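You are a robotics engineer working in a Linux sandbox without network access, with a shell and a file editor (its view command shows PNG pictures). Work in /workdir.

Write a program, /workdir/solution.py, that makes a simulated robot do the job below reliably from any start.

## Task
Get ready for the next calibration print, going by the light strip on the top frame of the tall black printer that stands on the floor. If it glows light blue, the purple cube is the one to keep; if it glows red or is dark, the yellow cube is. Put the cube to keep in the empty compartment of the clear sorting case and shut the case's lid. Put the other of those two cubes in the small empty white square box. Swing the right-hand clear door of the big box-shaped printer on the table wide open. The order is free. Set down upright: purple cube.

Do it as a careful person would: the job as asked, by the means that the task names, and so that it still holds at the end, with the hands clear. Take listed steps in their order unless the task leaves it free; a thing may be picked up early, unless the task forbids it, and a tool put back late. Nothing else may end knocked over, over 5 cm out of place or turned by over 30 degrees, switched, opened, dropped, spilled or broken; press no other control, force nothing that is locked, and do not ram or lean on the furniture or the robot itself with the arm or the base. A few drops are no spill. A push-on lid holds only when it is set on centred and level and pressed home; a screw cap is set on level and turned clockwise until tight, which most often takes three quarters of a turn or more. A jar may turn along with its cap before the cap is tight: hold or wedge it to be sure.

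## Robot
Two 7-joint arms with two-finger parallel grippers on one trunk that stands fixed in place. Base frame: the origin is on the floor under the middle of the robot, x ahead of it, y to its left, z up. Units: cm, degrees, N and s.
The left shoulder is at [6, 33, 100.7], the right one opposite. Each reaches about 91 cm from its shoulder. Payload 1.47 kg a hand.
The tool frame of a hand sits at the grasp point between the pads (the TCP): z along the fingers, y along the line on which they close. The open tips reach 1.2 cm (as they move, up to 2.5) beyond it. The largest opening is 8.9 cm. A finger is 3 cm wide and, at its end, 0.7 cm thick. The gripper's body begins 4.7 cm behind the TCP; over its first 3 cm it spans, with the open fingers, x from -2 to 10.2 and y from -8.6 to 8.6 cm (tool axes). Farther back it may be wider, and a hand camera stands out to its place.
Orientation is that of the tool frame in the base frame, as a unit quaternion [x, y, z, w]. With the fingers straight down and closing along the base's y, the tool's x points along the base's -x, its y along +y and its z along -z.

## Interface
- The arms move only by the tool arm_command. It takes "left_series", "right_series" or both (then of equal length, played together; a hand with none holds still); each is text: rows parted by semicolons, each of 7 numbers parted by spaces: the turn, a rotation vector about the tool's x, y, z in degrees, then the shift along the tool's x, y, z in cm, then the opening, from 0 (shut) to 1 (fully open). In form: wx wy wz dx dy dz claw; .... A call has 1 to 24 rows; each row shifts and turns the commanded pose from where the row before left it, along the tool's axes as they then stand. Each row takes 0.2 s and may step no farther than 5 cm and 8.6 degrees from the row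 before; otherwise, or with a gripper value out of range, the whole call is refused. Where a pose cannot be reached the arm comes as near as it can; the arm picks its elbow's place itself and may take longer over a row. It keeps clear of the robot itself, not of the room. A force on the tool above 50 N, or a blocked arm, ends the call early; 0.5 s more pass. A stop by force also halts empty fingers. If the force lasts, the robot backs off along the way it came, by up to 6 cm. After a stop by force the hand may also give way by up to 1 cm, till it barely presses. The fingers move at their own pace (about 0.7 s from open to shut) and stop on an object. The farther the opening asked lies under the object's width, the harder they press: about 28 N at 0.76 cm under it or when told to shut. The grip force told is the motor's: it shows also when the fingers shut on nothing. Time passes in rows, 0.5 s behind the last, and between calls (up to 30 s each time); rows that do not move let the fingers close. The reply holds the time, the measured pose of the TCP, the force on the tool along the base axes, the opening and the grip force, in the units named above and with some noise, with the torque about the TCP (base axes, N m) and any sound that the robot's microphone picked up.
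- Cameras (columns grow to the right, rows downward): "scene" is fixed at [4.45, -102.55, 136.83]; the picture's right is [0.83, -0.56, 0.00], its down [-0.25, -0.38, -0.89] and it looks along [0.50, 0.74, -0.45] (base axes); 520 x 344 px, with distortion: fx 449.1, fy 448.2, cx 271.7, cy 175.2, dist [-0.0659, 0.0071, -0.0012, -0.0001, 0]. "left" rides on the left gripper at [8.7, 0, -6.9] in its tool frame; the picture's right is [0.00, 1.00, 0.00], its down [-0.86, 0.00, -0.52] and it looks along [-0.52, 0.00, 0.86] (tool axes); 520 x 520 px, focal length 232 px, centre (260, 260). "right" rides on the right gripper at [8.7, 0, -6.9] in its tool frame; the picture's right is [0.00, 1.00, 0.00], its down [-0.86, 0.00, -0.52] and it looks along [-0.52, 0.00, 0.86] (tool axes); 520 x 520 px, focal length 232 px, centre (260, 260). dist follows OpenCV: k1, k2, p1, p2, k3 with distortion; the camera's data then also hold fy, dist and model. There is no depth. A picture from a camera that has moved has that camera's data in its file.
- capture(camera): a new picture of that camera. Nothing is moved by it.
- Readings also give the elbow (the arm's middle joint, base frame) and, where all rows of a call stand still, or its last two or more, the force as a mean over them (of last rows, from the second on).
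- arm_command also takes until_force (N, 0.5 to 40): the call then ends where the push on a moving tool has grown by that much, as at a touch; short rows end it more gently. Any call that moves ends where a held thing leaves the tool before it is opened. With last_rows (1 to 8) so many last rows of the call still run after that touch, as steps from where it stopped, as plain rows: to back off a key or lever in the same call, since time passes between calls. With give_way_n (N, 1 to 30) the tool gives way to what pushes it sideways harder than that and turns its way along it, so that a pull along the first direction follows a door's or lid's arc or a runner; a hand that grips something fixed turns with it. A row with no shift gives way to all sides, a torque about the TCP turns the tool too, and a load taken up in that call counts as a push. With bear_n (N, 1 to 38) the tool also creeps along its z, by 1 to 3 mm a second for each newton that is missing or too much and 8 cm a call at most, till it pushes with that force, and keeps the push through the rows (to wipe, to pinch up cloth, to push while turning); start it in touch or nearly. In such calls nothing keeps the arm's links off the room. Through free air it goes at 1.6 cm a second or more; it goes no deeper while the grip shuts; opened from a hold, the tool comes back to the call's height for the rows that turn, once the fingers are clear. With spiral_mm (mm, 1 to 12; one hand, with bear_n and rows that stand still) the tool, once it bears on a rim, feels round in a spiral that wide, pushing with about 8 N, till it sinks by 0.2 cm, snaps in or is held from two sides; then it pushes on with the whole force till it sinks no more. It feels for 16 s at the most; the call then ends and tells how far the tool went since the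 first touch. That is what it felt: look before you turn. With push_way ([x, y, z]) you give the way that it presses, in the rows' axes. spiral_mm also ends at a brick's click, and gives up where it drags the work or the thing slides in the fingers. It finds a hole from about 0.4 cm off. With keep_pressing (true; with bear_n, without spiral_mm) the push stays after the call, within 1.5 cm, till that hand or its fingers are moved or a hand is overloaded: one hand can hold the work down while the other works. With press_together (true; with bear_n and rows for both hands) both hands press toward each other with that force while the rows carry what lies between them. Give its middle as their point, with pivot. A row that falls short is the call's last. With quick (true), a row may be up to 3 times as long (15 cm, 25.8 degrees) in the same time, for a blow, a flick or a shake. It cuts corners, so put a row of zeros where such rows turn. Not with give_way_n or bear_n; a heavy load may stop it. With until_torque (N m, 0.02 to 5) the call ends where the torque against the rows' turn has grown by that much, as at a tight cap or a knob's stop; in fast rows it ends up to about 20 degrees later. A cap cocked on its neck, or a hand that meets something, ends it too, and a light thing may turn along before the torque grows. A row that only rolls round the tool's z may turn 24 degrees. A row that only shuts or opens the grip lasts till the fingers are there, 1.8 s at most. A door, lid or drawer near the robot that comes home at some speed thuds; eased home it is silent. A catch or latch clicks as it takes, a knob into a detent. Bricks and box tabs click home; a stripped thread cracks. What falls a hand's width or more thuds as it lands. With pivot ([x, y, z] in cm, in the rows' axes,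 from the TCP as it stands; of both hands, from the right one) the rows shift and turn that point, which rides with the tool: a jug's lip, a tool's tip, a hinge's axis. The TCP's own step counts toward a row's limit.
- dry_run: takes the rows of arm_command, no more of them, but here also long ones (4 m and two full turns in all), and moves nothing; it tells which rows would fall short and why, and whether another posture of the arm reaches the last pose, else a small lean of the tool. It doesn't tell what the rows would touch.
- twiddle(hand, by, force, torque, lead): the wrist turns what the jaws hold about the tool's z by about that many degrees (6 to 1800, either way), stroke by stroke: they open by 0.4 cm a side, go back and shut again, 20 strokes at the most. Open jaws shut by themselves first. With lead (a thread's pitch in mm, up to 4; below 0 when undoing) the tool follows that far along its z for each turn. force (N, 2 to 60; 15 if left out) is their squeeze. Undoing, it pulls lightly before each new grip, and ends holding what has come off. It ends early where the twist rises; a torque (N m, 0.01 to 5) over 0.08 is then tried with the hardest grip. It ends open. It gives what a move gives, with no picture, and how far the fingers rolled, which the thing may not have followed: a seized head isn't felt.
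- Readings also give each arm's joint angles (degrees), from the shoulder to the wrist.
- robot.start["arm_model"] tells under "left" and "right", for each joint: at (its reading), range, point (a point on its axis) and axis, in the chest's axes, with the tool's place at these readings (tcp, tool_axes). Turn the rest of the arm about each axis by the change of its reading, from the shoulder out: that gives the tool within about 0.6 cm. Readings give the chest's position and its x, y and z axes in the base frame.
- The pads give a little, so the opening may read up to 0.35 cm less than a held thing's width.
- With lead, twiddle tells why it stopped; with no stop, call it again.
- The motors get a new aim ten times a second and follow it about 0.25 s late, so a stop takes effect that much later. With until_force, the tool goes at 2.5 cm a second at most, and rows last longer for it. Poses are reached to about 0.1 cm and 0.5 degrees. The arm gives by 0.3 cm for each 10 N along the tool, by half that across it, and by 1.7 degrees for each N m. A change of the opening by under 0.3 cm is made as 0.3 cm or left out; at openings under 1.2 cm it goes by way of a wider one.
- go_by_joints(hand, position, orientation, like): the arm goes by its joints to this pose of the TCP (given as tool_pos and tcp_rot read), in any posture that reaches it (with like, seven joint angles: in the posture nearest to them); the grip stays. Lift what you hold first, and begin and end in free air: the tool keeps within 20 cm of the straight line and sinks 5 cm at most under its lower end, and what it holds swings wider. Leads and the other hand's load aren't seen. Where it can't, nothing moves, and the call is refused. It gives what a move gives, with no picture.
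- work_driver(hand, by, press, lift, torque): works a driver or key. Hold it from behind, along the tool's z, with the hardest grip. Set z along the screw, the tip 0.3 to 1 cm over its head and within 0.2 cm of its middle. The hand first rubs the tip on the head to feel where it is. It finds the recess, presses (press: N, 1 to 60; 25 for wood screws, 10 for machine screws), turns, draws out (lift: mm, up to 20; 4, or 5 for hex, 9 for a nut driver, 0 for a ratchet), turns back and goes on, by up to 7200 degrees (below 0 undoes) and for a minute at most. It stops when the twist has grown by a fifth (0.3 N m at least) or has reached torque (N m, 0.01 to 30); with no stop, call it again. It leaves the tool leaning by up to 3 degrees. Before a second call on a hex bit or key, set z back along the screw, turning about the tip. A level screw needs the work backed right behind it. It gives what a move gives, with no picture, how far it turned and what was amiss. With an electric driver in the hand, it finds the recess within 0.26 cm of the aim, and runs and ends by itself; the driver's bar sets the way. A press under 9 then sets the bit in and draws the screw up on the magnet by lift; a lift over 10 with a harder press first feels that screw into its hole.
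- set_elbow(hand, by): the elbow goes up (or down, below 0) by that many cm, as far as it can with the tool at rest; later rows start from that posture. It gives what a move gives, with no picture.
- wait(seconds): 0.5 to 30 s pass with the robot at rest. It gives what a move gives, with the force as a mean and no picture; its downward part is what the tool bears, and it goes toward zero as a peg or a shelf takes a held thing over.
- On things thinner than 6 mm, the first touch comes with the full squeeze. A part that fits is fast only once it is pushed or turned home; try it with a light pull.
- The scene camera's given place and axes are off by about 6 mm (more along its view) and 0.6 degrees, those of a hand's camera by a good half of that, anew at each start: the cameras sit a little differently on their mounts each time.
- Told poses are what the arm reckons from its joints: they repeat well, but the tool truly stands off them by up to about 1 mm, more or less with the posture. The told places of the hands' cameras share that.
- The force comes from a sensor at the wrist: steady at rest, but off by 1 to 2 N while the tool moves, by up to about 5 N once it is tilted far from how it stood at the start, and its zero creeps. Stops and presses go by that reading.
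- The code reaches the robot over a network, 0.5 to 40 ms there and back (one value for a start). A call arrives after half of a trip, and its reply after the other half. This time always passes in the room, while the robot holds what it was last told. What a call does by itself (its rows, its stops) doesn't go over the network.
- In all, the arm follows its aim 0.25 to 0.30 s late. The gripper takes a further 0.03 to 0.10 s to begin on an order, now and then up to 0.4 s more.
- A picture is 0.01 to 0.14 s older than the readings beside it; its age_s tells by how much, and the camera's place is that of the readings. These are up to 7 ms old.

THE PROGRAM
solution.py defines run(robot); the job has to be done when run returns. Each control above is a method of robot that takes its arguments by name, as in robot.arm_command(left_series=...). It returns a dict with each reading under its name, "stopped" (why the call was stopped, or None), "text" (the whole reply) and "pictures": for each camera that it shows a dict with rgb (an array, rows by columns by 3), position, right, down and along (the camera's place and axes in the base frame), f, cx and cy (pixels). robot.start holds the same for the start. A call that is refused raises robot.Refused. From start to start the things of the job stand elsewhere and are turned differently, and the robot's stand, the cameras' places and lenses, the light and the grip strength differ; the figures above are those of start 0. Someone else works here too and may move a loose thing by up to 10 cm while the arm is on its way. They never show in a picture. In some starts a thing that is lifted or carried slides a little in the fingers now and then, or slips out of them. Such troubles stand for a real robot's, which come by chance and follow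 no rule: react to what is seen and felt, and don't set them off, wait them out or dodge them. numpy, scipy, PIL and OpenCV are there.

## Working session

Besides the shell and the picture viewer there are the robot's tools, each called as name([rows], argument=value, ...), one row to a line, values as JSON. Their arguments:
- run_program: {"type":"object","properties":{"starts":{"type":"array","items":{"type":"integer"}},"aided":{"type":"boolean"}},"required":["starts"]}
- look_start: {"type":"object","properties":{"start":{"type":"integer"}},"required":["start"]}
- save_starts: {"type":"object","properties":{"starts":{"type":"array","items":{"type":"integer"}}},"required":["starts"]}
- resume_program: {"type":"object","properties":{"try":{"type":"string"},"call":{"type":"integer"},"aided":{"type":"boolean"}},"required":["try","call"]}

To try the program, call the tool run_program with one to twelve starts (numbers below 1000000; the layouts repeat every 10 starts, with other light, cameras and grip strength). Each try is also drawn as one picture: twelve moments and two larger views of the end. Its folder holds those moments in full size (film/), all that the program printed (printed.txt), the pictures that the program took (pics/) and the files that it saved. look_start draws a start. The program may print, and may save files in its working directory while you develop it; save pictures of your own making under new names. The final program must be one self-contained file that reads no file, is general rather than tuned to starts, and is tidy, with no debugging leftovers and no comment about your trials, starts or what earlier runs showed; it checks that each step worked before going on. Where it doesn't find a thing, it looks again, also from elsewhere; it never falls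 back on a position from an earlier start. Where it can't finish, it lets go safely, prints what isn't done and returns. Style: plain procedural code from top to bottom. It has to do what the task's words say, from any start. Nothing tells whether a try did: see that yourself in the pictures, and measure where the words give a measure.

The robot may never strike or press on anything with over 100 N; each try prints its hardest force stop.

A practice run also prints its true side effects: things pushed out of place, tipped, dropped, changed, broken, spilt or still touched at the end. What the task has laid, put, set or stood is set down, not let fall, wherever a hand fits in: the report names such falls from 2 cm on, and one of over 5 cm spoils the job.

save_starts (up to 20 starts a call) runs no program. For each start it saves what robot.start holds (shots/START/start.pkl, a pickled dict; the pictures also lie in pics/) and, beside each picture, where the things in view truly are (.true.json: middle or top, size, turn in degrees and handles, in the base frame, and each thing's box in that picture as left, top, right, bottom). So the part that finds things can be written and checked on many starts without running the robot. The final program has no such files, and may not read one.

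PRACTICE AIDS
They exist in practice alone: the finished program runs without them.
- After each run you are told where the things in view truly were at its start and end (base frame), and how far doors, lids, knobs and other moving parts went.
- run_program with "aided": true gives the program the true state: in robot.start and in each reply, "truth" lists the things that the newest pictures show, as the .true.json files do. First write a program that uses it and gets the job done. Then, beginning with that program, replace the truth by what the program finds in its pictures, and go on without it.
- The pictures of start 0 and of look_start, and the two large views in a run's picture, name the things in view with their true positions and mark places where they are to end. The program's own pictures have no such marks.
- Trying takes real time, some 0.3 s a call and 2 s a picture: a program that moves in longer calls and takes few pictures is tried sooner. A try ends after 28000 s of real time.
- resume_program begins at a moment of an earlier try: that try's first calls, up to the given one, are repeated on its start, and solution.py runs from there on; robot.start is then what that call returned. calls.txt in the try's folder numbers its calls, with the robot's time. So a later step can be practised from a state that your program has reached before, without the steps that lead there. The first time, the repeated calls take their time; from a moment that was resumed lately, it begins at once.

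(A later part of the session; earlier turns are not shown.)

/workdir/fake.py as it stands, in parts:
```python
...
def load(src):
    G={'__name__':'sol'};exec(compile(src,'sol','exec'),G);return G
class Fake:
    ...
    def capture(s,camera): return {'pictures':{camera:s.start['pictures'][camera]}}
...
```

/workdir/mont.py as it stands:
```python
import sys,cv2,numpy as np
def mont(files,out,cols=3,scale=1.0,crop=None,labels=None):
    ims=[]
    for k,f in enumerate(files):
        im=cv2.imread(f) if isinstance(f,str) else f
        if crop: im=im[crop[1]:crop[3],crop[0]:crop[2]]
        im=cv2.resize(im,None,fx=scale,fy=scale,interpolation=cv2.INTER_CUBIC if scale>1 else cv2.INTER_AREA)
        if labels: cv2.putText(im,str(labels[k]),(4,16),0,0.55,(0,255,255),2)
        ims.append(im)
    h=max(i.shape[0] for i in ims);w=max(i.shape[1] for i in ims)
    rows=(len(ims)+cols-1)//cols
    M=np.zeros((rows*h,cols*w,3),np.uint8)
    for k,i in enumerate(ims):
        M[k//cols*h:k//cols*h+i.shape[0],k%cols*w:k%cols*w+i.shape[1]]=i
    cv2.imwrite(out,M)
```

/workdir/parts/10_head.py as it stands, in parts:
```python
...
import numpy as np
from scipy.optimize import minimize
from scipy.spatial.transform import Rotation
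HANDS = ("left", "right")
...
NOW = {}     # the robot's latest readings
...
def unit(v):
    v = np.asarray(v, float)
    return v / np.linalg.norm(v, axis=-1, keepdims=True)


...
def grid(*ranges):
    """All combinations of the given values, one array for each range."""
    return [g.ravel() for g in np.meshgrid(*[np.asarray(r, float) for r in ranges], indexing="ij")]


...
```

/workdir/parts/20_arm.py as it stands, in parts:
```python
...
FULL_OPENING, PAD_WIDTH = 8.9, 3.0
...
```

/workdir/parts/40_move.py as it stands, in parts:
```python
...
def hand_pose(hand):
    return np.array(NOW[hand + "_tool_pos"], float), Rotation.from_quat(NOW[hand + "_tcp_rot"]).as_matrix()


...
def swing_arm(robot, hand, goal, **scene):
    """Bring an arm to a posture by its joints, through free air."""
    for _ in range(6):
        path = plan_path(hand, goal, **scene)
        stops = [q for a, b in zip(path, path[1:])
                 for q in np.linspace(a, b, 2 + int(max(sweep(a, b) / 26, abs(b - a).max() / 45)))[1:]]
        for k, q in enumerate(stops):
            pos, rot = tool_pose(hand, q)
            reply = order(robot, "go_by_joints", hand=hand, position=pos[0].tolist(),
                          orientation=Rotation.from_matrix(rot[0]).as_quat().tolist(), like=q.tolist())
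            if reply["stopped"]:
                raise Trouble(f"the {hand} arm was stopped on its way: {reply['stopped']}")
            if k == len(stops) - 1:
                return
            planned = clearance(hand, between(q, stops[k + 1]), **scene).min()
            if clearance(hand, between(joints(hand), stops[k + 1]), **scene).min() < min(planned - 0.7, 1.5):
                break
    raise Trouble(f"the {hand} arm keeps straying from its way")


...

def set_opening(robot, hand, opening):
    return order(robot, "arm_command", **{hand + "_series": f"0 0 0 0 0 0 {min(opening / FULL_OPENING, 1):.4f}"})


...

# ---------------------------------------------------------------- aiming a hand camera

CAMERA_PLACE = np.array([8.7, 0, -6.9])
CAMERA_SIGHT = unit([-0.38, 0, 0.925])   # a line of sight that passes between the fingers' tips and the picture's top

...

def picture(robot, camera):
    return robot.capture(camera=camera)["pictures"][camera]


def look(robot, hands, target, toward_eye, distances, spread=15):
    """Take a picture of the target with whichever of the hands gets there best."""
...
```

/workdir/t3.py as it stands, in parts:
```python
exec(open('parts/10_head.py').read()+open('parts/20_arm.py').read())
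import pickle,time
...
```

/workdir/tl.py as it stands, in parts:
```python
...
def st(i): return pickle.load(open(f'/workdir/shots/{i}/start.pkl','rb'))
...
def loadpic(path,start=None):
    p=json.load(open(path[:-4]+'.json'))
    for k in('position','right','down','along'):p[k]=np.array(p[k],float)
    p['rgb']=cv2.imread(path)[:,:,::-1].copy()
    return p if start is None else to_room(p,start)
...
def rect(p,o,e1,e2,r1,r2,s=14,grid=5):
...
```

View /workdir/v/a.png

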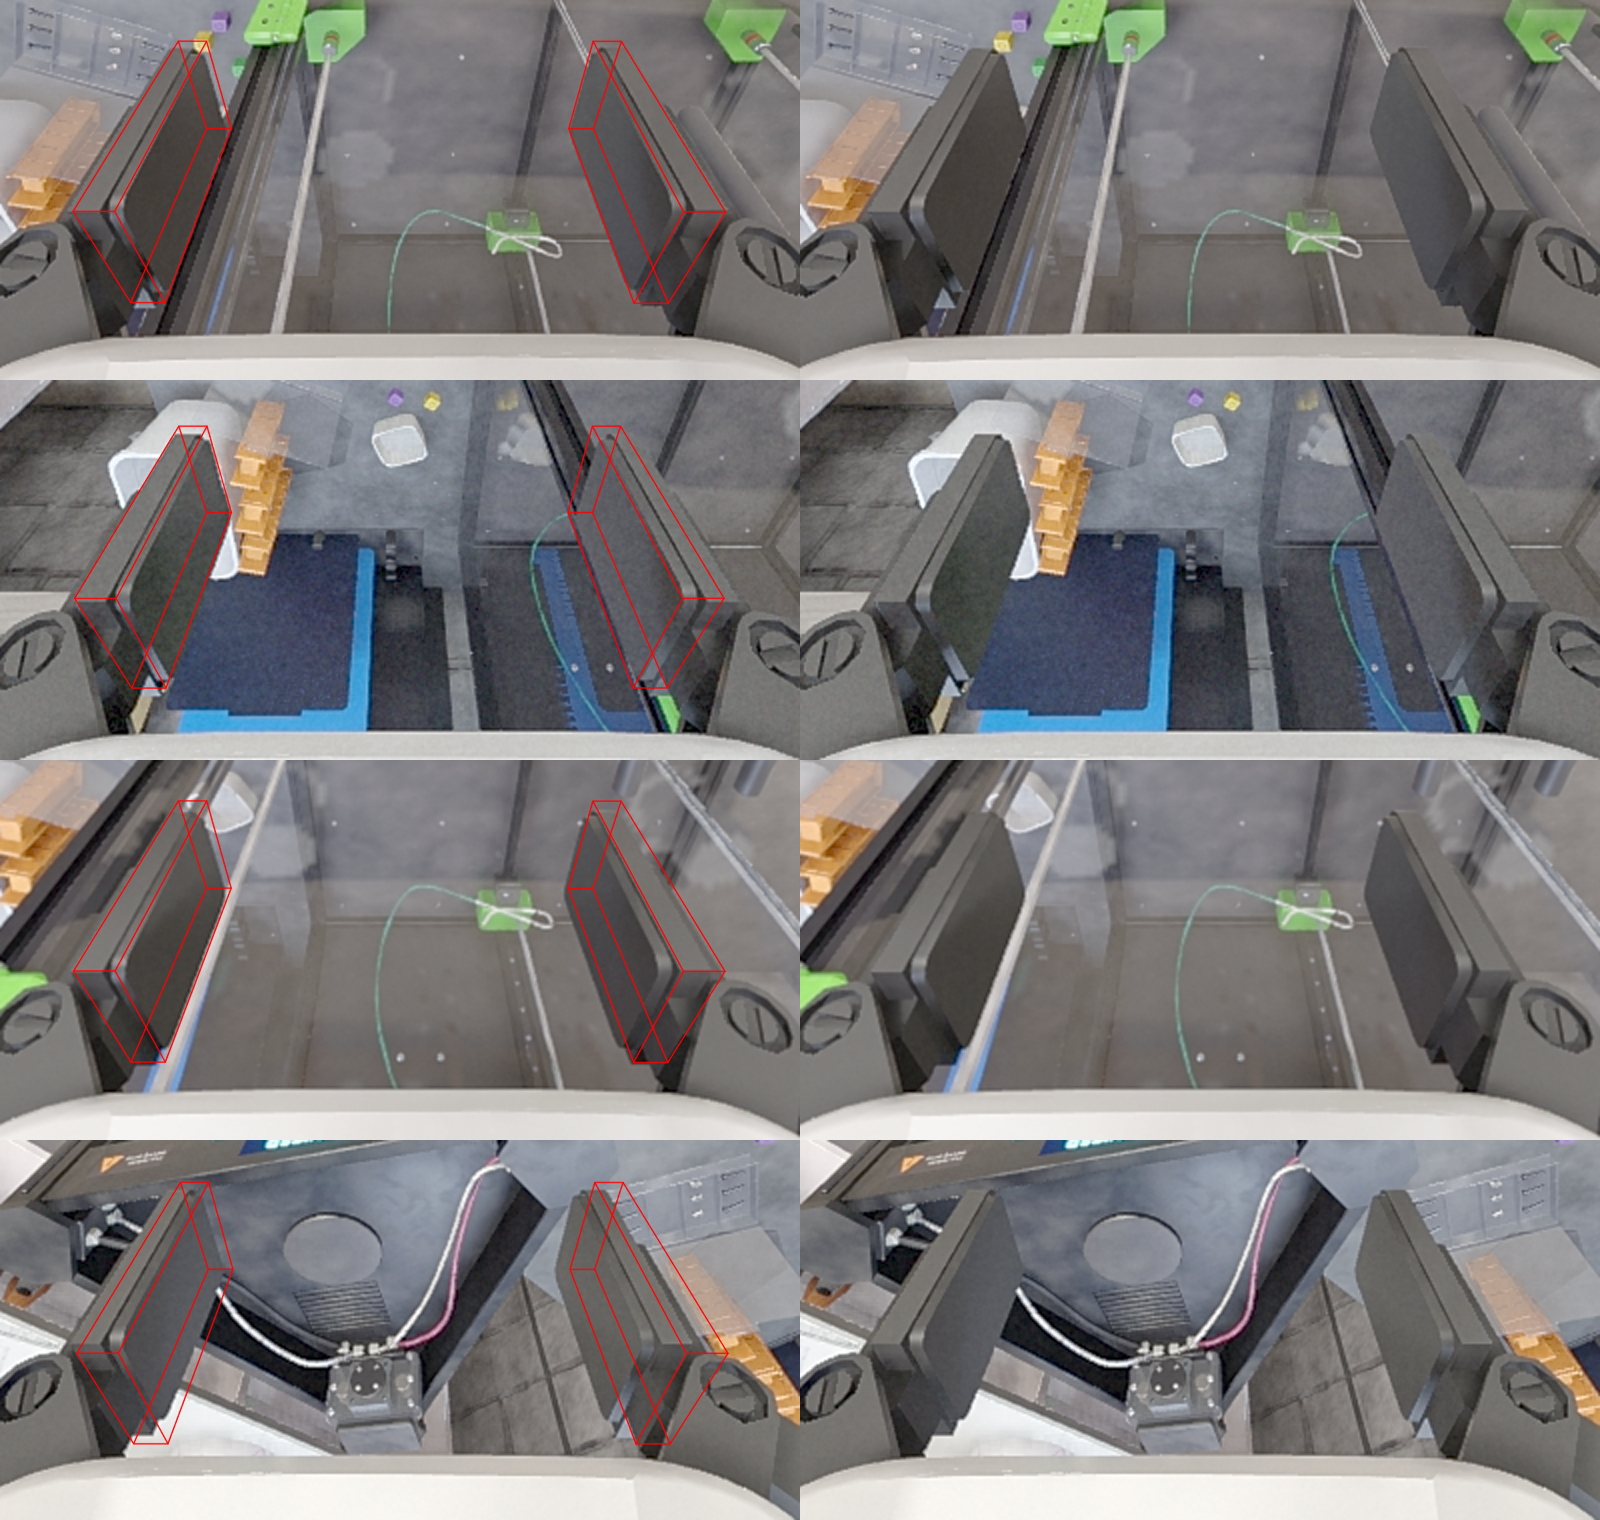

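```bash
cd /workdir && python - <<'EOF'
s=open('parts/40_move.py').read()
a=s.index('# ---------------------------------------------------------------- aiming a hand camera')
open('parts/52_aim.py','w').write('\n\n'+s[a:])
open('parts/40_move.py','w').write(s[:a].rstrip('\n')+'\n')
s=open('parts/52_aim.py').read()
s=s.replace('CAMERA_PLACE = np.array([8.7, 0, -6.9])\n','').replace('''def picture(robot, camera):
    return robot.capture(camera=camera)["pictures"][camera]


''','')
open('parts/52_aim.py','w').write(s)
s=open('parts/10_head.py').read()
s=s.replace('from scipy.optimize import minimize','from scipy.ndimage import map_coordinates\nfrom scipy.optimize import least_squares, minimize')
open('parts/10_head.py','w').write(s)
EOF
cat > parts/50_see.py <<'EOF'


# ---------------------------------------------------------------- pictures

CAMERA_PLACE = np.array([8.66, 0, -6.95])
CAMERA_AXES = np.array([[0, 1, 0], [-0.856, 0, -0.517], [-0.517, 0, 0.856]])   # right, down, along; in the tool frame
# Outline of an open finger as its camera sees it: two ends of each edge, the finger lying on the way's right.
FINGER_EDGES = np.array([[(1.5, 5.1, -2.3), (1.5, 5.1, 0.8)], [(1.5, 5.05, 1.1), (1.5, 4.65, 1.1)],
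                         [(1.1, 4.45, 1.1), (-1.1, 4.45, 1.1)], [(-1.5, 4.45, 0.7), (-1.5, 4.45, -2.2)]])
MOUNTS = {}   # for each hand's camera: the edges seen so far with open fingers, and its true offset in its own axes


def as_view(shot, camera):
    """A picture with what is needed to measure in it."""
    view = {"camera": camera, "rgb": shot["rgb"], "told place": np.array(shot["position"], float),
            "axes": np.array([shot["right"], shot["down"], shot["along"]], float),
            "focal": np.array([shot["f"], shot.get("fy", shot["f"])]), "centre": np.array([shot["cx"], shot["cy"]]) - 0.5,
            "distortion": np.array(shot.get("dist", np.zeros(5)), float)}
    view["brightness"] = np.log(shot["rgb"].astype(np.float32).mean(2) + 12)
    if camera in HANDS:
        view.update(tool=hand_pose(camera), opening=NOW[camera + "_opening"])
        if view["opening"] > FULL_OPENING - 0.1:
            calibrate(view)
    return view


def picture(robot, camera):
    return as_view(robot.capture(camera=camera)["pictures"][camera], camera)


def eye(view):
    return view["told place"] + MOUNTS.get(view["camera"], {}).get("offset", np.zeros(3)) @ view["axes"]


def project(view, points):
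    """Pixels of points in the base frame; far outside the picture for points that the lens doesn't take in."""
    local = (np.asarray(points, float) - eye(view)) @ view["axes"].T
    x, y = np.moveaxis(local[..., :2] / np.maximum(local[..., 2:], 1e-3), -1, 0)
    k1, k2, p1, p2, k3 = view["distortion"]
    r = np.minimum(x * x + y * y, 1.5)
    gain = 1 + r * (k1 + r * (k2 + r * k3))
    bent = np.stack([x * gain + 2 * p1 * x * y + p2 * (r + 2 * x * x), y * gain + p1 * (r + 2 * y * y) + 2 * p2 * x * y], -1)
    return np.where(local[..., 2:] > 0.5, view["centre"] + view["focal"] * bent, -1e4)


def on_level(view, pixels, height):
    """Where the lines of sight through pixels reach a height."""
    flat = (np.reshape(pixels, (-1, 1, 2)) - view["centre"]) / view["focal"]
    rays = np.c_[cv2.undistortPoints(flat, np.eye(3), view["distortion"])[:, 0], np.ones(len(flat))] @ view["axes"]
    return eye(view) + rays * ((height - eye(view)[2]) / rays[:, 2])[:, None]


def sample(image, pixels):
    """Values of a one-channel image between its pixels; 0 outside."""
    return map_coordinates(image, [pixels[..., 1], pixels[..., 0]], order=1)


def in_picture(view, pixels, margin=2):
    return np.all((pixels > margin) & (pixels < np.array(view["rgb"].shape[1::-1]) - 1 - margin), axis=-1)


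def slopes(image, blur=0.9, strong=0.04):
    """The gradient of an image as two images, with strong edges counting no more than clear ones."""
    dy, dx = np.gradient(cv2.GaussianBlur(image, (0, 0), blur))
    return np.array([dx, dy]) / (np.hypot(dx, dy) + strong)


def edge_strength(gradient, pixels):
    """How much brighter it gets toward the right of lines (... x points x 2), at each of their points."""
    way = np.gradient(pixels, axis=-2)
    way /= np.linalg.norm(way, axis=-1, keepdims=True) + 1e-9
    return sample(gradient[1], pixels) * way[..., 0] - sample(gradient[0], pixels) * way[..., 1]


def polish(score, start, steps):
    """Climb from start to the nearest peak of score."""
    simplex = np.r_[[start], start + np.diag(steps)]
    return minimize(lambda x: -score(x), start, method="Nelder-Mead",
                    options={"initial_simplex": simplex, "xatol": 0.004, "fatol": 1e-3}).x


def calibrate(view):
    """Find how far a hand's camera sits from its told place, by where its pictures show the open fingers."""
    mount = MOUNTS.setdefault(view["camera"], {"edges": 0, "count": 0})
    mount["edges"], mount["count"] = mount["edges"] + slopes(view["brightness"], strong=0.1), mount["count"] + 1
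    edges = np.r_[FINGER_EDGES, FINGER_EDGES[:, ::-1] * [1, -1, 1]]
    outline = (np.linspace(edges[:, 0], edges[:, 1], 12, axis=1) - CAMERA_PLACE) @ CAMERA_AXES.T

    def match(offset):
        local = outline - offset[..., None, None, :]
        strength = edge_strength(mount["edges"], view["centre"] + view["focal"] * local[..., :2] / local[..., 2:])
        return strength.sum((-1, -2)) / mount["count"] - 6 * (offset ** 2).sum(-1)

    offsets = np.stack(grid(np.arange(-0.6, 0.61, 0.06), np.arange(-0.66, 0.67, 0.11), np.arange(-0.66, 0.67, 0.11)), 1)
    mount["offset"] = polish(match, offsets[match(offsets).argmax()], [0.04] * 3)
    mount["match"] = match(mount["offset"])
EOF
cat > vl.py <<'EOF'
import fake,glob,time,sys,json,pickle,os,numpy as np,cv2
from mont import mont
import tl
np.set_printoptions(precision=2,suppress=True,linewidth=170)
def fresh(dev=True):
    return fake.load(''.join(open(f).read() for f in sorted(glob.glob('/workdir/parts/[1-8]*.py'))))
def start_views(G,i):
    s=tl.st(i);G['NOW'].update(s);G['MOUNTS'].clear();G['WORLD'].clear()
    return {c:G['as_view'](p,c) for c,p in s['pictures'].items()}
def start_truth(i,c): return json.load(open(glob.glob(f'/workdir/shots/{i}/pics/*{c}.true.json')[0]))['things']
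def show(v,g=0.6,s=1,box=None,polys=(),pts=()):
    im=(255*(v['rgb'][:,:,::-1]/255.)**g).astype(np.uint8);x0=y0=0
    if box: x0,y0,x1,y1=map(int,box);x0=max(x0,0);y0=max(y0,0);im=im[y0:y1,x0:x1]
    im=cv2.resize(np.ascontiguousarray(im),None,fx=s,fy=s,interpolation=cv2.INTER_CUBIC)
    T=lambda p:np.int32(np.clip(((np.asarray(p)-(x0,y0)+.5)*s-.5),-2e4,2e4)*16)
    for p in polys:
        if np.abs(p).max()<3000: cv2.polylines(im,[T(p)],False,(0,0,255),1,cv2.LINE_AA,4)
    for p in pts: cv2.circle(im,tuple(T(p)),40,(255,0,255),1,cv2.LINE_AA,4)
    return im
EOF
cat > t12.py <<'EOF'
from vl import *
G=fresh();globals().update({k:G[k] for k in G if not k.startswith('__')})
O=[];prof=0;n=0;ims=[]
for i in range(20):
    V=start_views(G,i)
    for h in HANDS:
        m=MOUNTS[h];v=V[h];O.append([*m['offset'],m['match']])
        edges=np.r_[FINGER_EDGES,FINGER_EDGES[:,::-1]*[1,-1,1]]
        loc=(np.linspace(edges[:,0],edges[:,1],12,axis=1)-CAMERA_PLACE)@CAMERA_AXES.T-m['offset']
        px=v['centre']+v['focal']*loc[...,:2]/loc[...,2:]
        w=unit(px[:,-1]-px[:,0]);nr=np.c_[-w[:,1],w[:,0]]
        if m['match']>12: prof=prof+np.array([edge_strength(m['edges'],px+d*nr[:,None]).mean(1) for d in np.arange(-4,4.1,.5)]);n+=1
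        if i<4: ims.append(show(v,s=2,box=(80,285,440,445),polys=px))
O=np.array(O);print(O.T);print(O.mean(0),O.std(0),n);print((prof/n).T)
mont(ims,'v/a.png',2)
EOF
python t12.py
```

```text
[[-0.12  0.    0.05 -0.46  0.07  0.1  -0.46  0.1  -0.06 -0.05  0.19  0.17 -0.05  0.42  0.12 -0.27  0.3  -0.09  0.26  0.19 -0.1   0.09 -0.23 -0.13  0.14  0.28 -0.22
   0.22 -0.17  0.39 -0.02 -0.17 -0.04  0.1   0.02  0.01  0.14 -0.07  0.18  0.21]
 [-0.14 -0.06 -0.1  -0.04 -0.47 -0.23 -0.19 -0.22 -0.37  0.14  0.14  0.04 -0.07 -0.32 -0.19  0.18  0.22 -0.08  0.29  0.02  0.12 -0.34 -0.21  0.12  0.09 -0.16  0.17
  -0.3  -0.12 -0.06  0.03 -0.33  0.26 -0.21 -0.32 -0.47 -0.27  0.05 -0.11  0.03]
 [-0.42 -0.29  0.29  0.31 -0.39 -0.59  0.09 -0.3  -0.49 -0.41 -0.16 -0.05  0.42 -0.46 -0.2   0.41  0.06 -0.06 -0.09 -0.27  0.03 -0.24 -0.74  0.26 -0.16 -0.43 -0.56
  -0.82 -0.53  0.04  0.24  0.03 -0.27  0.19  0.09  0.49  0.32 -0.52 -0.    0.14]
 [36.32 37.59 38.58 39.3  29.69 32.88 35.95 37.13 34.41 42.06 42.59 30.55 36.4  33.25 42.85 30.19 36.89 41.4  37.14 23.99 35.01 38.16 37.81 42.61 38.66 29.16 37.36
  37.   32.25 32.42 33.97 43.73 42.25 41.44 32.89 25.64 33.37 38.29 38.04 38.57]]
[ 0.03 -0.09 -0.13 36.2 ] [0.2  0.2  0.33 4.62] 40
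[[-0.07 -0.11 -0.13 -0.13 -0.08  0.03  0.14  0.2   0.21  0.19  0.13  0.05 -0.03 -0.07 -0.08 -0.06 -0.02]
 [-0.02 -0.04 -0.05 -0.01  0.05  0.15  0.26  0.31  0.35  0.33  0.29  0.21  0.13  0.08  0.04  0.03  0.03]
 [ 0.03  0.03  0.05  0.1   0.17  0.27  0.36  0.43  0.46  0.45  0.4   0.32  0.22  0.13  0.06  0.02  0.01]
 [ 0.02  0.03  0.05  0.11  0.17  0.24  0.29  0.31  0.31  0.27  0.21  0.13  0.06  0.01 -0.01 -0.02 -0.02]
 [-0.05 -0.08 -0.09 -0.09 -0.06  0.    0.06  0.1   0.12  0.11  0.08  0.03 -0.01 -0.02 -0.    0.02  0.04]
 [-0.02 -0.02 -0.    0.09  0.2   0.31  0.4   0.44  0.46  0.42  0.36  0.27  0.17  0.11  0.06  0.05  0.04]
 [-0.01 -0.    0.05  0.16  0.3   0.43  0.52  0.57  0.58  0.55  0.48  0.37  0.23  0.09  0.   -0.04 -0.04]
 [ 0.01  0.04  0.09  0.19  0.32  0.44  0.54  0.6   0.62  0.6   0.53  0.41  0.27  0.15  0.07  0.02 -0.01]]
```

```bash
cd /workdir && cat > t13.py <<'EOF'
from vl import *
G=fresh();globals().update({k:G[k] for k in G if not k.startswith('__')})
ims=[]
for i,c in ((2,'scene'),(12,'scene'),(3,'scene'),(15,'scene'),(2,'left'),(12,'left'),(3,'left'),(15,'left')):
    V=start_views(G,i);v=V[c]
    r,g,b=np.moveaxis(cv2.GaussianBlur(v['rgb'].astype(np.float32),(0,0),0.8),-1,0)
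    m=((g>1.1*r+4)&(g>1.35*b+4)&(g>50)).astype(np.uint8)
    n,l,S,C=cv2.connectedComponentsWithStats(m)
    ims.append(show(v,0.8,pts=[C[k] for k in range(1,n) if S[k,4]>12]))
mont(ims[:4],'v/a1.png',4,0.8);mont(ims[4:],'v/a2.png',4,0.8);cv2.imwrite('v/a.png',np.vstack([cv2.imread('v/a1.png'),cv2.imread('v/a2.png')]))
p=tl.gam(tl.loadpic('runs/004_start0/pics/064_left.png'),0.7)
cv2.imwrite('v/b.png',tl.rect(p,(53.6,0,0),(0,-1,0),(0,0,1),(-50,25),(70,150),s=11,grid=5))
EOF
python t13.py
```

```text
(no output)
```

View /workdir/v/a.png

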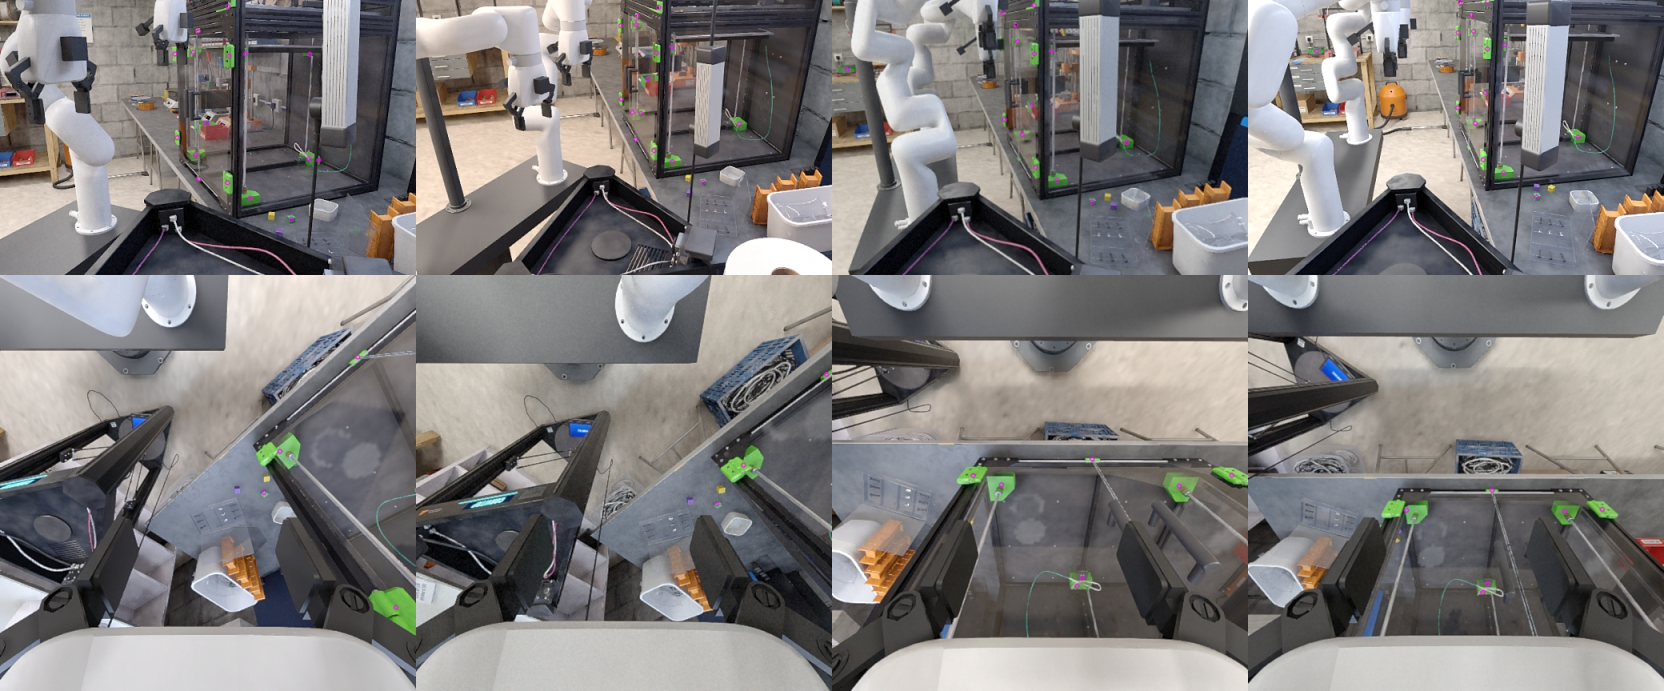

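View /workdir/v/b.png

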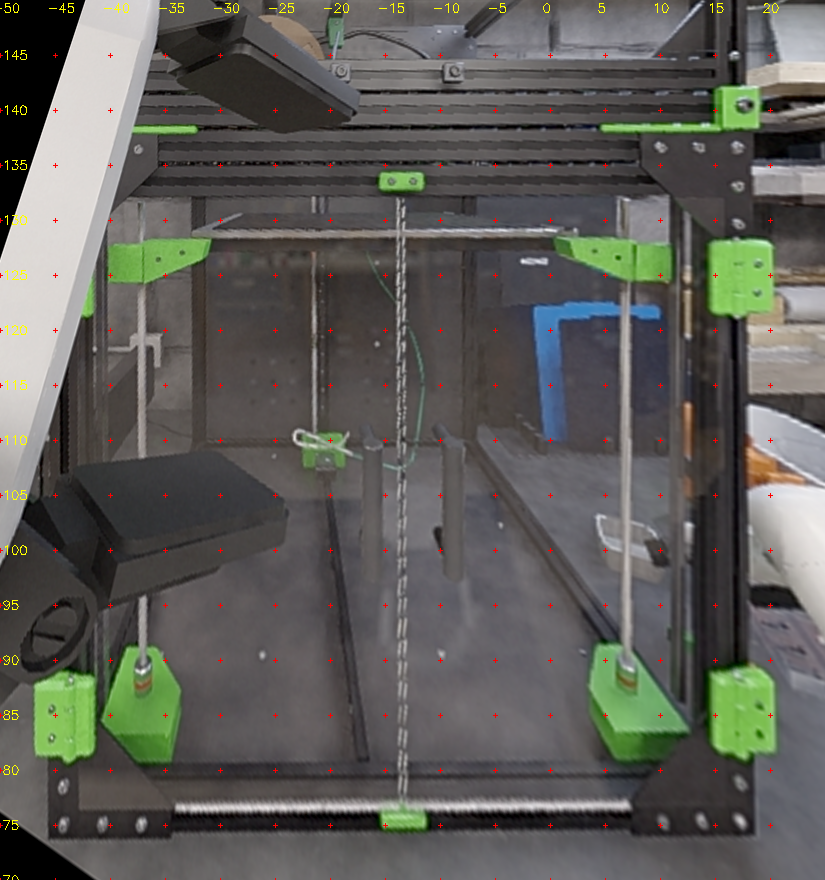

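```bash
cd /workdir && ls && ls parts && wc -l parts/* && cat parts/10_head.py parts/20_arm.py
```

```text
body.py
fake.py
kin.py
mk.sh
mont.py
parts
pics
runs
shots
solution.py
start0
t1.py
t10.py
t11.py
t12.py
t13.py
t2.py
t3.py
t4.py
t5.py
t6.py
t7.py
t8.py
t9.py
tl.py
v
vl.py
x1.py
x2.py
x3.py
x4.py
xlib.py
10_head.py
20_arm.py
30_room.py
40_move.py
50_see.py
52_aim.py
60_cubes.py
65_carry.py
70_lid.py
80_door.py
dev.py
stub.py
   73 parts/10_head.py
  139 parts/20_arm.py
  162 parts/30_room.py
  229 parts/40_move.py
   96 parts/50_see.py
   40 parts/52_aim.py
  140 parts/60_cubes.py
  112 parts/65_carry.py
   43 parts/70_lid.py
   53 parts/80_door.py
   53 parts/dev.py
   17 parts/stub.py
 1157 total
"""Sort two test cubes by the delta printer's light strip, shut the sorting case, open the box printer's door.

Units are cm, degrees and N. "Room" coordinates are tied to the box printer and are found from the pictures.
"""
import cv2
import numpy as np
from scipy.ndimage import map_coordinates
from scipy.optimize import least_squares, minimize
from scipy.spatial.transform import Rotation

HANDS = ("left", "right")
UP = np.array([0.0, 0.0, 1.0])
RNG = np.random.default_rng(0)

NOW = {}     # the robot's latest readings
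WORLD = {}   # what has been found so far: the room's pose, the cubes, the box, the case, the door


class Trouble(Exception):
    """A step that could not be carried out."""


def unit(v):
    v = np.asarray(v, float)
    return v / np.linalg.norm(v, axis=-1, keepdims=True)


def turn(axis, angle):
    """Rotation matrices about one axis, for one angle or an array of them."""
    x, y, z = axis
    k = np.array([[0, -z, y], [z, 0, -x], [-y, x, 0]], float)
    a = np.radians(np.asarray(angle, float))[..., None, None]
    return np.eye(3) + np.sin(a) * k + (1 - np.cos(a)) * (k @ k)


def about_z(angle):
    return turn((0, 0, 1), angle)


def about_y(angle):
    return turn((0, 1, 0), angle)


def rotate(rot, v):
    return (rot @ np.asarray(v, float)[..., None])[..., 0]


def flip(rot):
    return np.swapaxes(rot, -1, -2)


def turn_between(a, b):
    """Rotation vectors (radians, base axes) that take orientations a to b."""
    return Rotation.from_matrix(b @ flip(a)).as_rotvec()


def grid(*ranges):
    """All combinations of the given values, one array for each range."""
    return [g.ravel() for g in np.meshgrid(*[np.asarray(r, float) for r in ranges], indexing="ij")]


def wrap(angle, period=360.0):
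    return (angle + period / 2) % period - period / 2


def pointing(heading, tilt, flipped=0):
    """Tool with level jaws, leaning by tilt from straight down so that its fingers point along heading.

    The camera is on the lower side; flipped puts it on the upper side.
    """
    return about_z(heading) @ about_y(180 - np.asarray(tilt, float)) @ about_z(180 * np.asarray(flipped, float))


# ---------------------------------------------------------------- the arms' geometry

# Right arm stretched upright, measured from its shoulder. The left arm is its mirror image.
JOINT_AXES = [(0, 0, 1), (0, 1, 0)] * 3 + [(0, 0, 1)]
JOINT_POINTS = np.array([[0, 0, 0], [0, 0, 0], [0, 0, 29.3], [5.25, 0, 29.3],
                         [-2.5, 0, 63.55], [-2.5, 0, 63.55], [-10.1, 0, 73.25]])
TCP_POINT = np.array([-10.1, 0, 88.23])
JOINT_SIGNS = {"left": np.array([-1, 1, -1, 1, -1, 1, -1]), "right": np.ones(7)}
JOINT_LOW = np.array([-170, -112, -170, 25, -170, -90, -170])
JOINT_HIGH = np.array([170, 114, 170, 172, 170, 172, 170])
JOINT_LEVERS = np.radians([60, 70, 45, 55, 24, 28, 11])   # cm of sweep for each degree

# Link, two end points, radius.
LINK_SHAPES = [
    (0, (0, 0, -24), (0, 0, -12), 5.2),
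    (1, (0, 0, -8), (0, 0, 0), 5.3), (1, (0, 3.5, 0), (0, 7.2, 0), 5.3),
    (2, (0, 7.6, 4), (0, 7.2, 12.5), 5.2), (2, (0, 3.5, 12.5), (0, 0, 12.5), 5.0), (2, (0, 0, 16), (0, 0, 20), 4.5),
    (3, (1, 0, 24), (5.25, 2.2, 29.3), 4.8), (3, (5.25, -2, 29.3), (5.25, -6.3, 29.3), 5.0),
    (4, (2.5, -6.5, 33), (-2.5, -6.2, 38.5), 4.8), (4, (-2.5, -3, 38.5), (-2.5, 0, 38.5), 4.6),
    (5, (-2.5, 0, 42), (-2.5, 0, 49), 4.4), (5, (-2.5, -2.5, 52.5), (-2.5, -5, 57), 3.9),
    (5, (-2.5, -5, 60.3), (-2.5, -4.8, 63.55), 3.9),
    (6, (-2.5, -1, 63.55), (-2.5, 2.2, 63.55), 4.0), (6, (-6.3, 1, 63.7), (-6.3, 1, 66.5), 4.2),
    (6, (-10.1, 0, 63.3), (-10.1, 0, 72.5), 4.2)]
# Gripper body and camera as balls in the tool frame.
HAND_BALLS = [(0, 2, -12.8, 3.8), (0, -2, -12.8, 3.8), (0, 2.3, -9.8, 3.5), (0, -2.3, -9.8, 3.5),
              (0, 3, -7, 2.8), (0, 0, -7, 2.8), (0, -3, -7, 2.8), (0, 4.6, -15.7, 1.5), (0, -4.6, -15.7, 1.5),
              (-3.7, 0, -8.7, 2.1), (-3.7, 0, -10.7, 2.1), (8.8, 0, -7.7, 2.2), (6.5, 0, -9.3, 1.2), (4.5, 0, -10.5, 1.2)]
GRIPPER, KNUCKLE, PAD = 7, 8, 9   # numbered on from the links
FULL_OPENING, PAD_WIDTH = 8.9, 3.0


def shoulder(hand):
    return np.array([6.0, 33.0 if hand == "left" else -33.0, NOW["chest position"][2]])


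def link_frames(hand, q):
    """Frames of links 0 to 7 for rows of joint angles. The last one is the tool frame."""
    q = np.atleast_2d(q) * JOINT_SIGNS[hand]
    rots, places = [np.broadcast_to(np.eye(3), (len(q), 3, 3))], [np.broadcast_to(shoulder(hand), (len(q), 3))]
    for axis, point, angle in zip(JOINT_AXES, JOINT_POINTS, q.T):
        rot = rots[-1] @ turn(axis, angle)
        places.append(places[-1] + rots[-1] @ point - rot @ point)
        rots.append(rot)
    places[7] = places[7] + rots[7] @ TCP_POINT
    rots[7] = rots[7] * [-1, -1, 1]
    return rots, places


def tool_pose(hand, q):
    rots, places = link_frames(hand, q)
    return places[7], rots[7]


def postures(hand, pos, rot, step=5.0):
    """Joint angles that reach the given tool poses, and the index of the pose that each row reaches."""
    pos, rot = np.reshape(pos, (-1, 3)), np.reshape(rot, (-1, 3, 3))
    index, q7 = grid(range(len(pos)), np.arange(-168, 169, step))
    index, q7 = index.astype(int), q7 + RNG.uniform(-step / 2, step / 2, len(q7))
    rot6 = (rot * [-1, -1, 1])[index] @ about_z(-q7)
    span = pos[index] + rot6 @ (JOINT_POINTS[5] - TCP_POINT) - shoulder(hand)
    upper, fore = JOINT_POINTS[3], JOINT_POINTS[4] - JOINT_POINTS[3]
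    bend = ((span ** 2).sum(1) - upper @ upper - fore @ fore) / (2 * np.linalg.norm(upper) * np.linalg.norm(fore))
    q4 = np.degrees(np.arccos(np.clip(bend, -1, 1)) + np.arccos(unit(upper) @ unit(fore)))
    local = about_y(-q4) @ upper + fore
    wrist_axis = rot6[:, :, 1]
    across = span - wrist_axis * (span * wrist_axis).sum(1, keepdims=True)
    share = local[:, 2] / (np.linalg.norm(across, axis=1) + 1e-9)
    keep = (abs(bend) < 1) & (abs(share) < 1)
    index, q7, q4, rot6, span, local, wrist_axis, across, share = (
        a[keep] for a in (index, q7, q4, rot6, span, local, wrist_axis, across, share))
    found = []
    for side in (1, -1):
        aside = side * np.sqrt(1 - share ** 2)[:, None] * np.cross(wrist_axis, unit(across))
        z4 = share[:, None] * unit(across) + aside
        x4 = (span - local[:, 2:] * z4) / local[:, :1]
        rot4 = np.stack([x4, np.cross(z4, x4), z4], axis=-1)
        a, b = rot4 @ about_y(-q4), flip(rot4) @ rot6
        q5, q6 = np.arctan2(-b[:, 0, 1], b[:, 1, 1]), np.arctan2(-b[:, 2, 0], b[:, 2, 2])
        for lean in (1, -1):
            q1, q3 = np.arctan2(lean * a[:, 1, 2], lean * a[:, 0, 2]), np.arctan2(lean * a[:, 2, 1], -lean * a[:, 2, 0])
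            q2 = lean * np.arccos(np.clip(a[:, 2, 2], -1, 1))
            found.append(np.degrees(np.c_[q1, q2, q3, np.radians(q4), q5, q6, np.radians(q7)]))
    q, index = np.concatenate(found) * JOINT_SIGNS[hand], np.tile(index, 4)
    keep = slack(q) > 0
    return q[keep], index[keep]


def slack(q):
    """Degrees to the nearest joint limit."""
    return np.minimum(q - JOINT_LOW, JOINT_HIGH - q).min(-1)


def follow(hand, q, pos, rot):
    """The postures that the least joint motion leads to at nearby tool poses, and how far these are missed."""
    q = np.array(np.atleast_2d(q), float)
    for last in (False, False, False, True):
        rots, places = link_frames(hand, q)
        error = np.c_[pos - places[7], 20 * turn_between(rots[7], rot)]
        if last:
            return q, np.linalg.norm(error, axis=1)
        axes = np.stack([rots[j] @ JOINT_AXES[j] * JOINT_SIGNS[hand][j] for j in range(7)], axis=1)
        arms = np.stack([places[7] - places[j] - rots[j] @ JOINT_POINTS[j] for j in range(7)], axis=1)
        jac = np.concatenate([np.cross(axes, arms), 20 * axes], axis=2)
        change = np.degrees(rotate(jac, np.linalg.solve(flip(jac) @ jac + 0.5 * np.eye(6), error[..., None])[..., 0]))
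        q = np.clip(q + change / np.maximum(1, abs(change).max(1, keepdims=True) / 12), JOINT_LOW, JOINT_HIGH)


def tip_reach(opening):
    """How far the fingertips stand beyond the TCP: the linkage carries them outward as they close."""
    return float(np.interp(opening, [0, 2, 4, 6, 7.5, 8.9], [2.45, 2.5, 2.38, 2.05, 1.67, 1.2]))


def hand_balls(opening):
    """Balls round the gripper in the tool frame, and the part that each belongs to."""
    half, tip = opening / 2, tip_reach(opening)
    knuckle, elbow = np.array([half + 1.0, tip - 4.6]), np.array([4.3 + 0.39 * opening, -4.1 - 0.27 * opening])
    links = [(0.6, *knuckle, 0.85), (-0.6, *knuckle, 0.85), (0, *(knuckle + elbow) / 2, 1.1), (0, *elbow, 1.1)]
    pads = [(x, half + 0.33, tip - back, 0.38) for x in (-1.17, 1.17) for back in (0.33, 1.3, 2.4, 3.6)]
    pads += [(0, half + 0.33, tip - 0.33, 0.38), (0, half + 0.7, tip - 1.5, 0.75), (0, half + 0.7, tip - 3.0, 0.75)]
    finger = np.array(links + pads)
    parts = [KNUCKLE] * len(links) + [PAD] * len(pads)
    return np.r_[HAND_BALLS, finger, finger * [1, -1, 1, 1]], [GRIPPER] * len(HAND_BALLS) + 2 * parts


def arm_balls(hand, q, opening):
    """Middles (postures x balls x 3), radii and link numbers of the balls round an arm."""
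    rots, places = link_frames(hand, q)
    mirror = [1, -1 if hand == "left" else 1, 1]
    middles, radii, links = [], [], []
    for link, a, b, radius in LINK_SHAPES:
        points = np.linspace(a, b, 2 + int(np.linalg.norm(np.subtract(a, b)) / 4.3)) * mirror
        middles.append(points @ flip(rots[link]) + places[link][:, None])
        radii += [radius] * len(points)
        links += [link] * len(points)
    balls, parts = hand_balls(opening)
    middles.append(balls[:, :3] @ flip(rots[7]) + places[7][:, None])
    return np.concatenate(middles, axis=1).astype(np.float32), np.r_[radii, balls[:, 3]], np.r_[links, parts]
```

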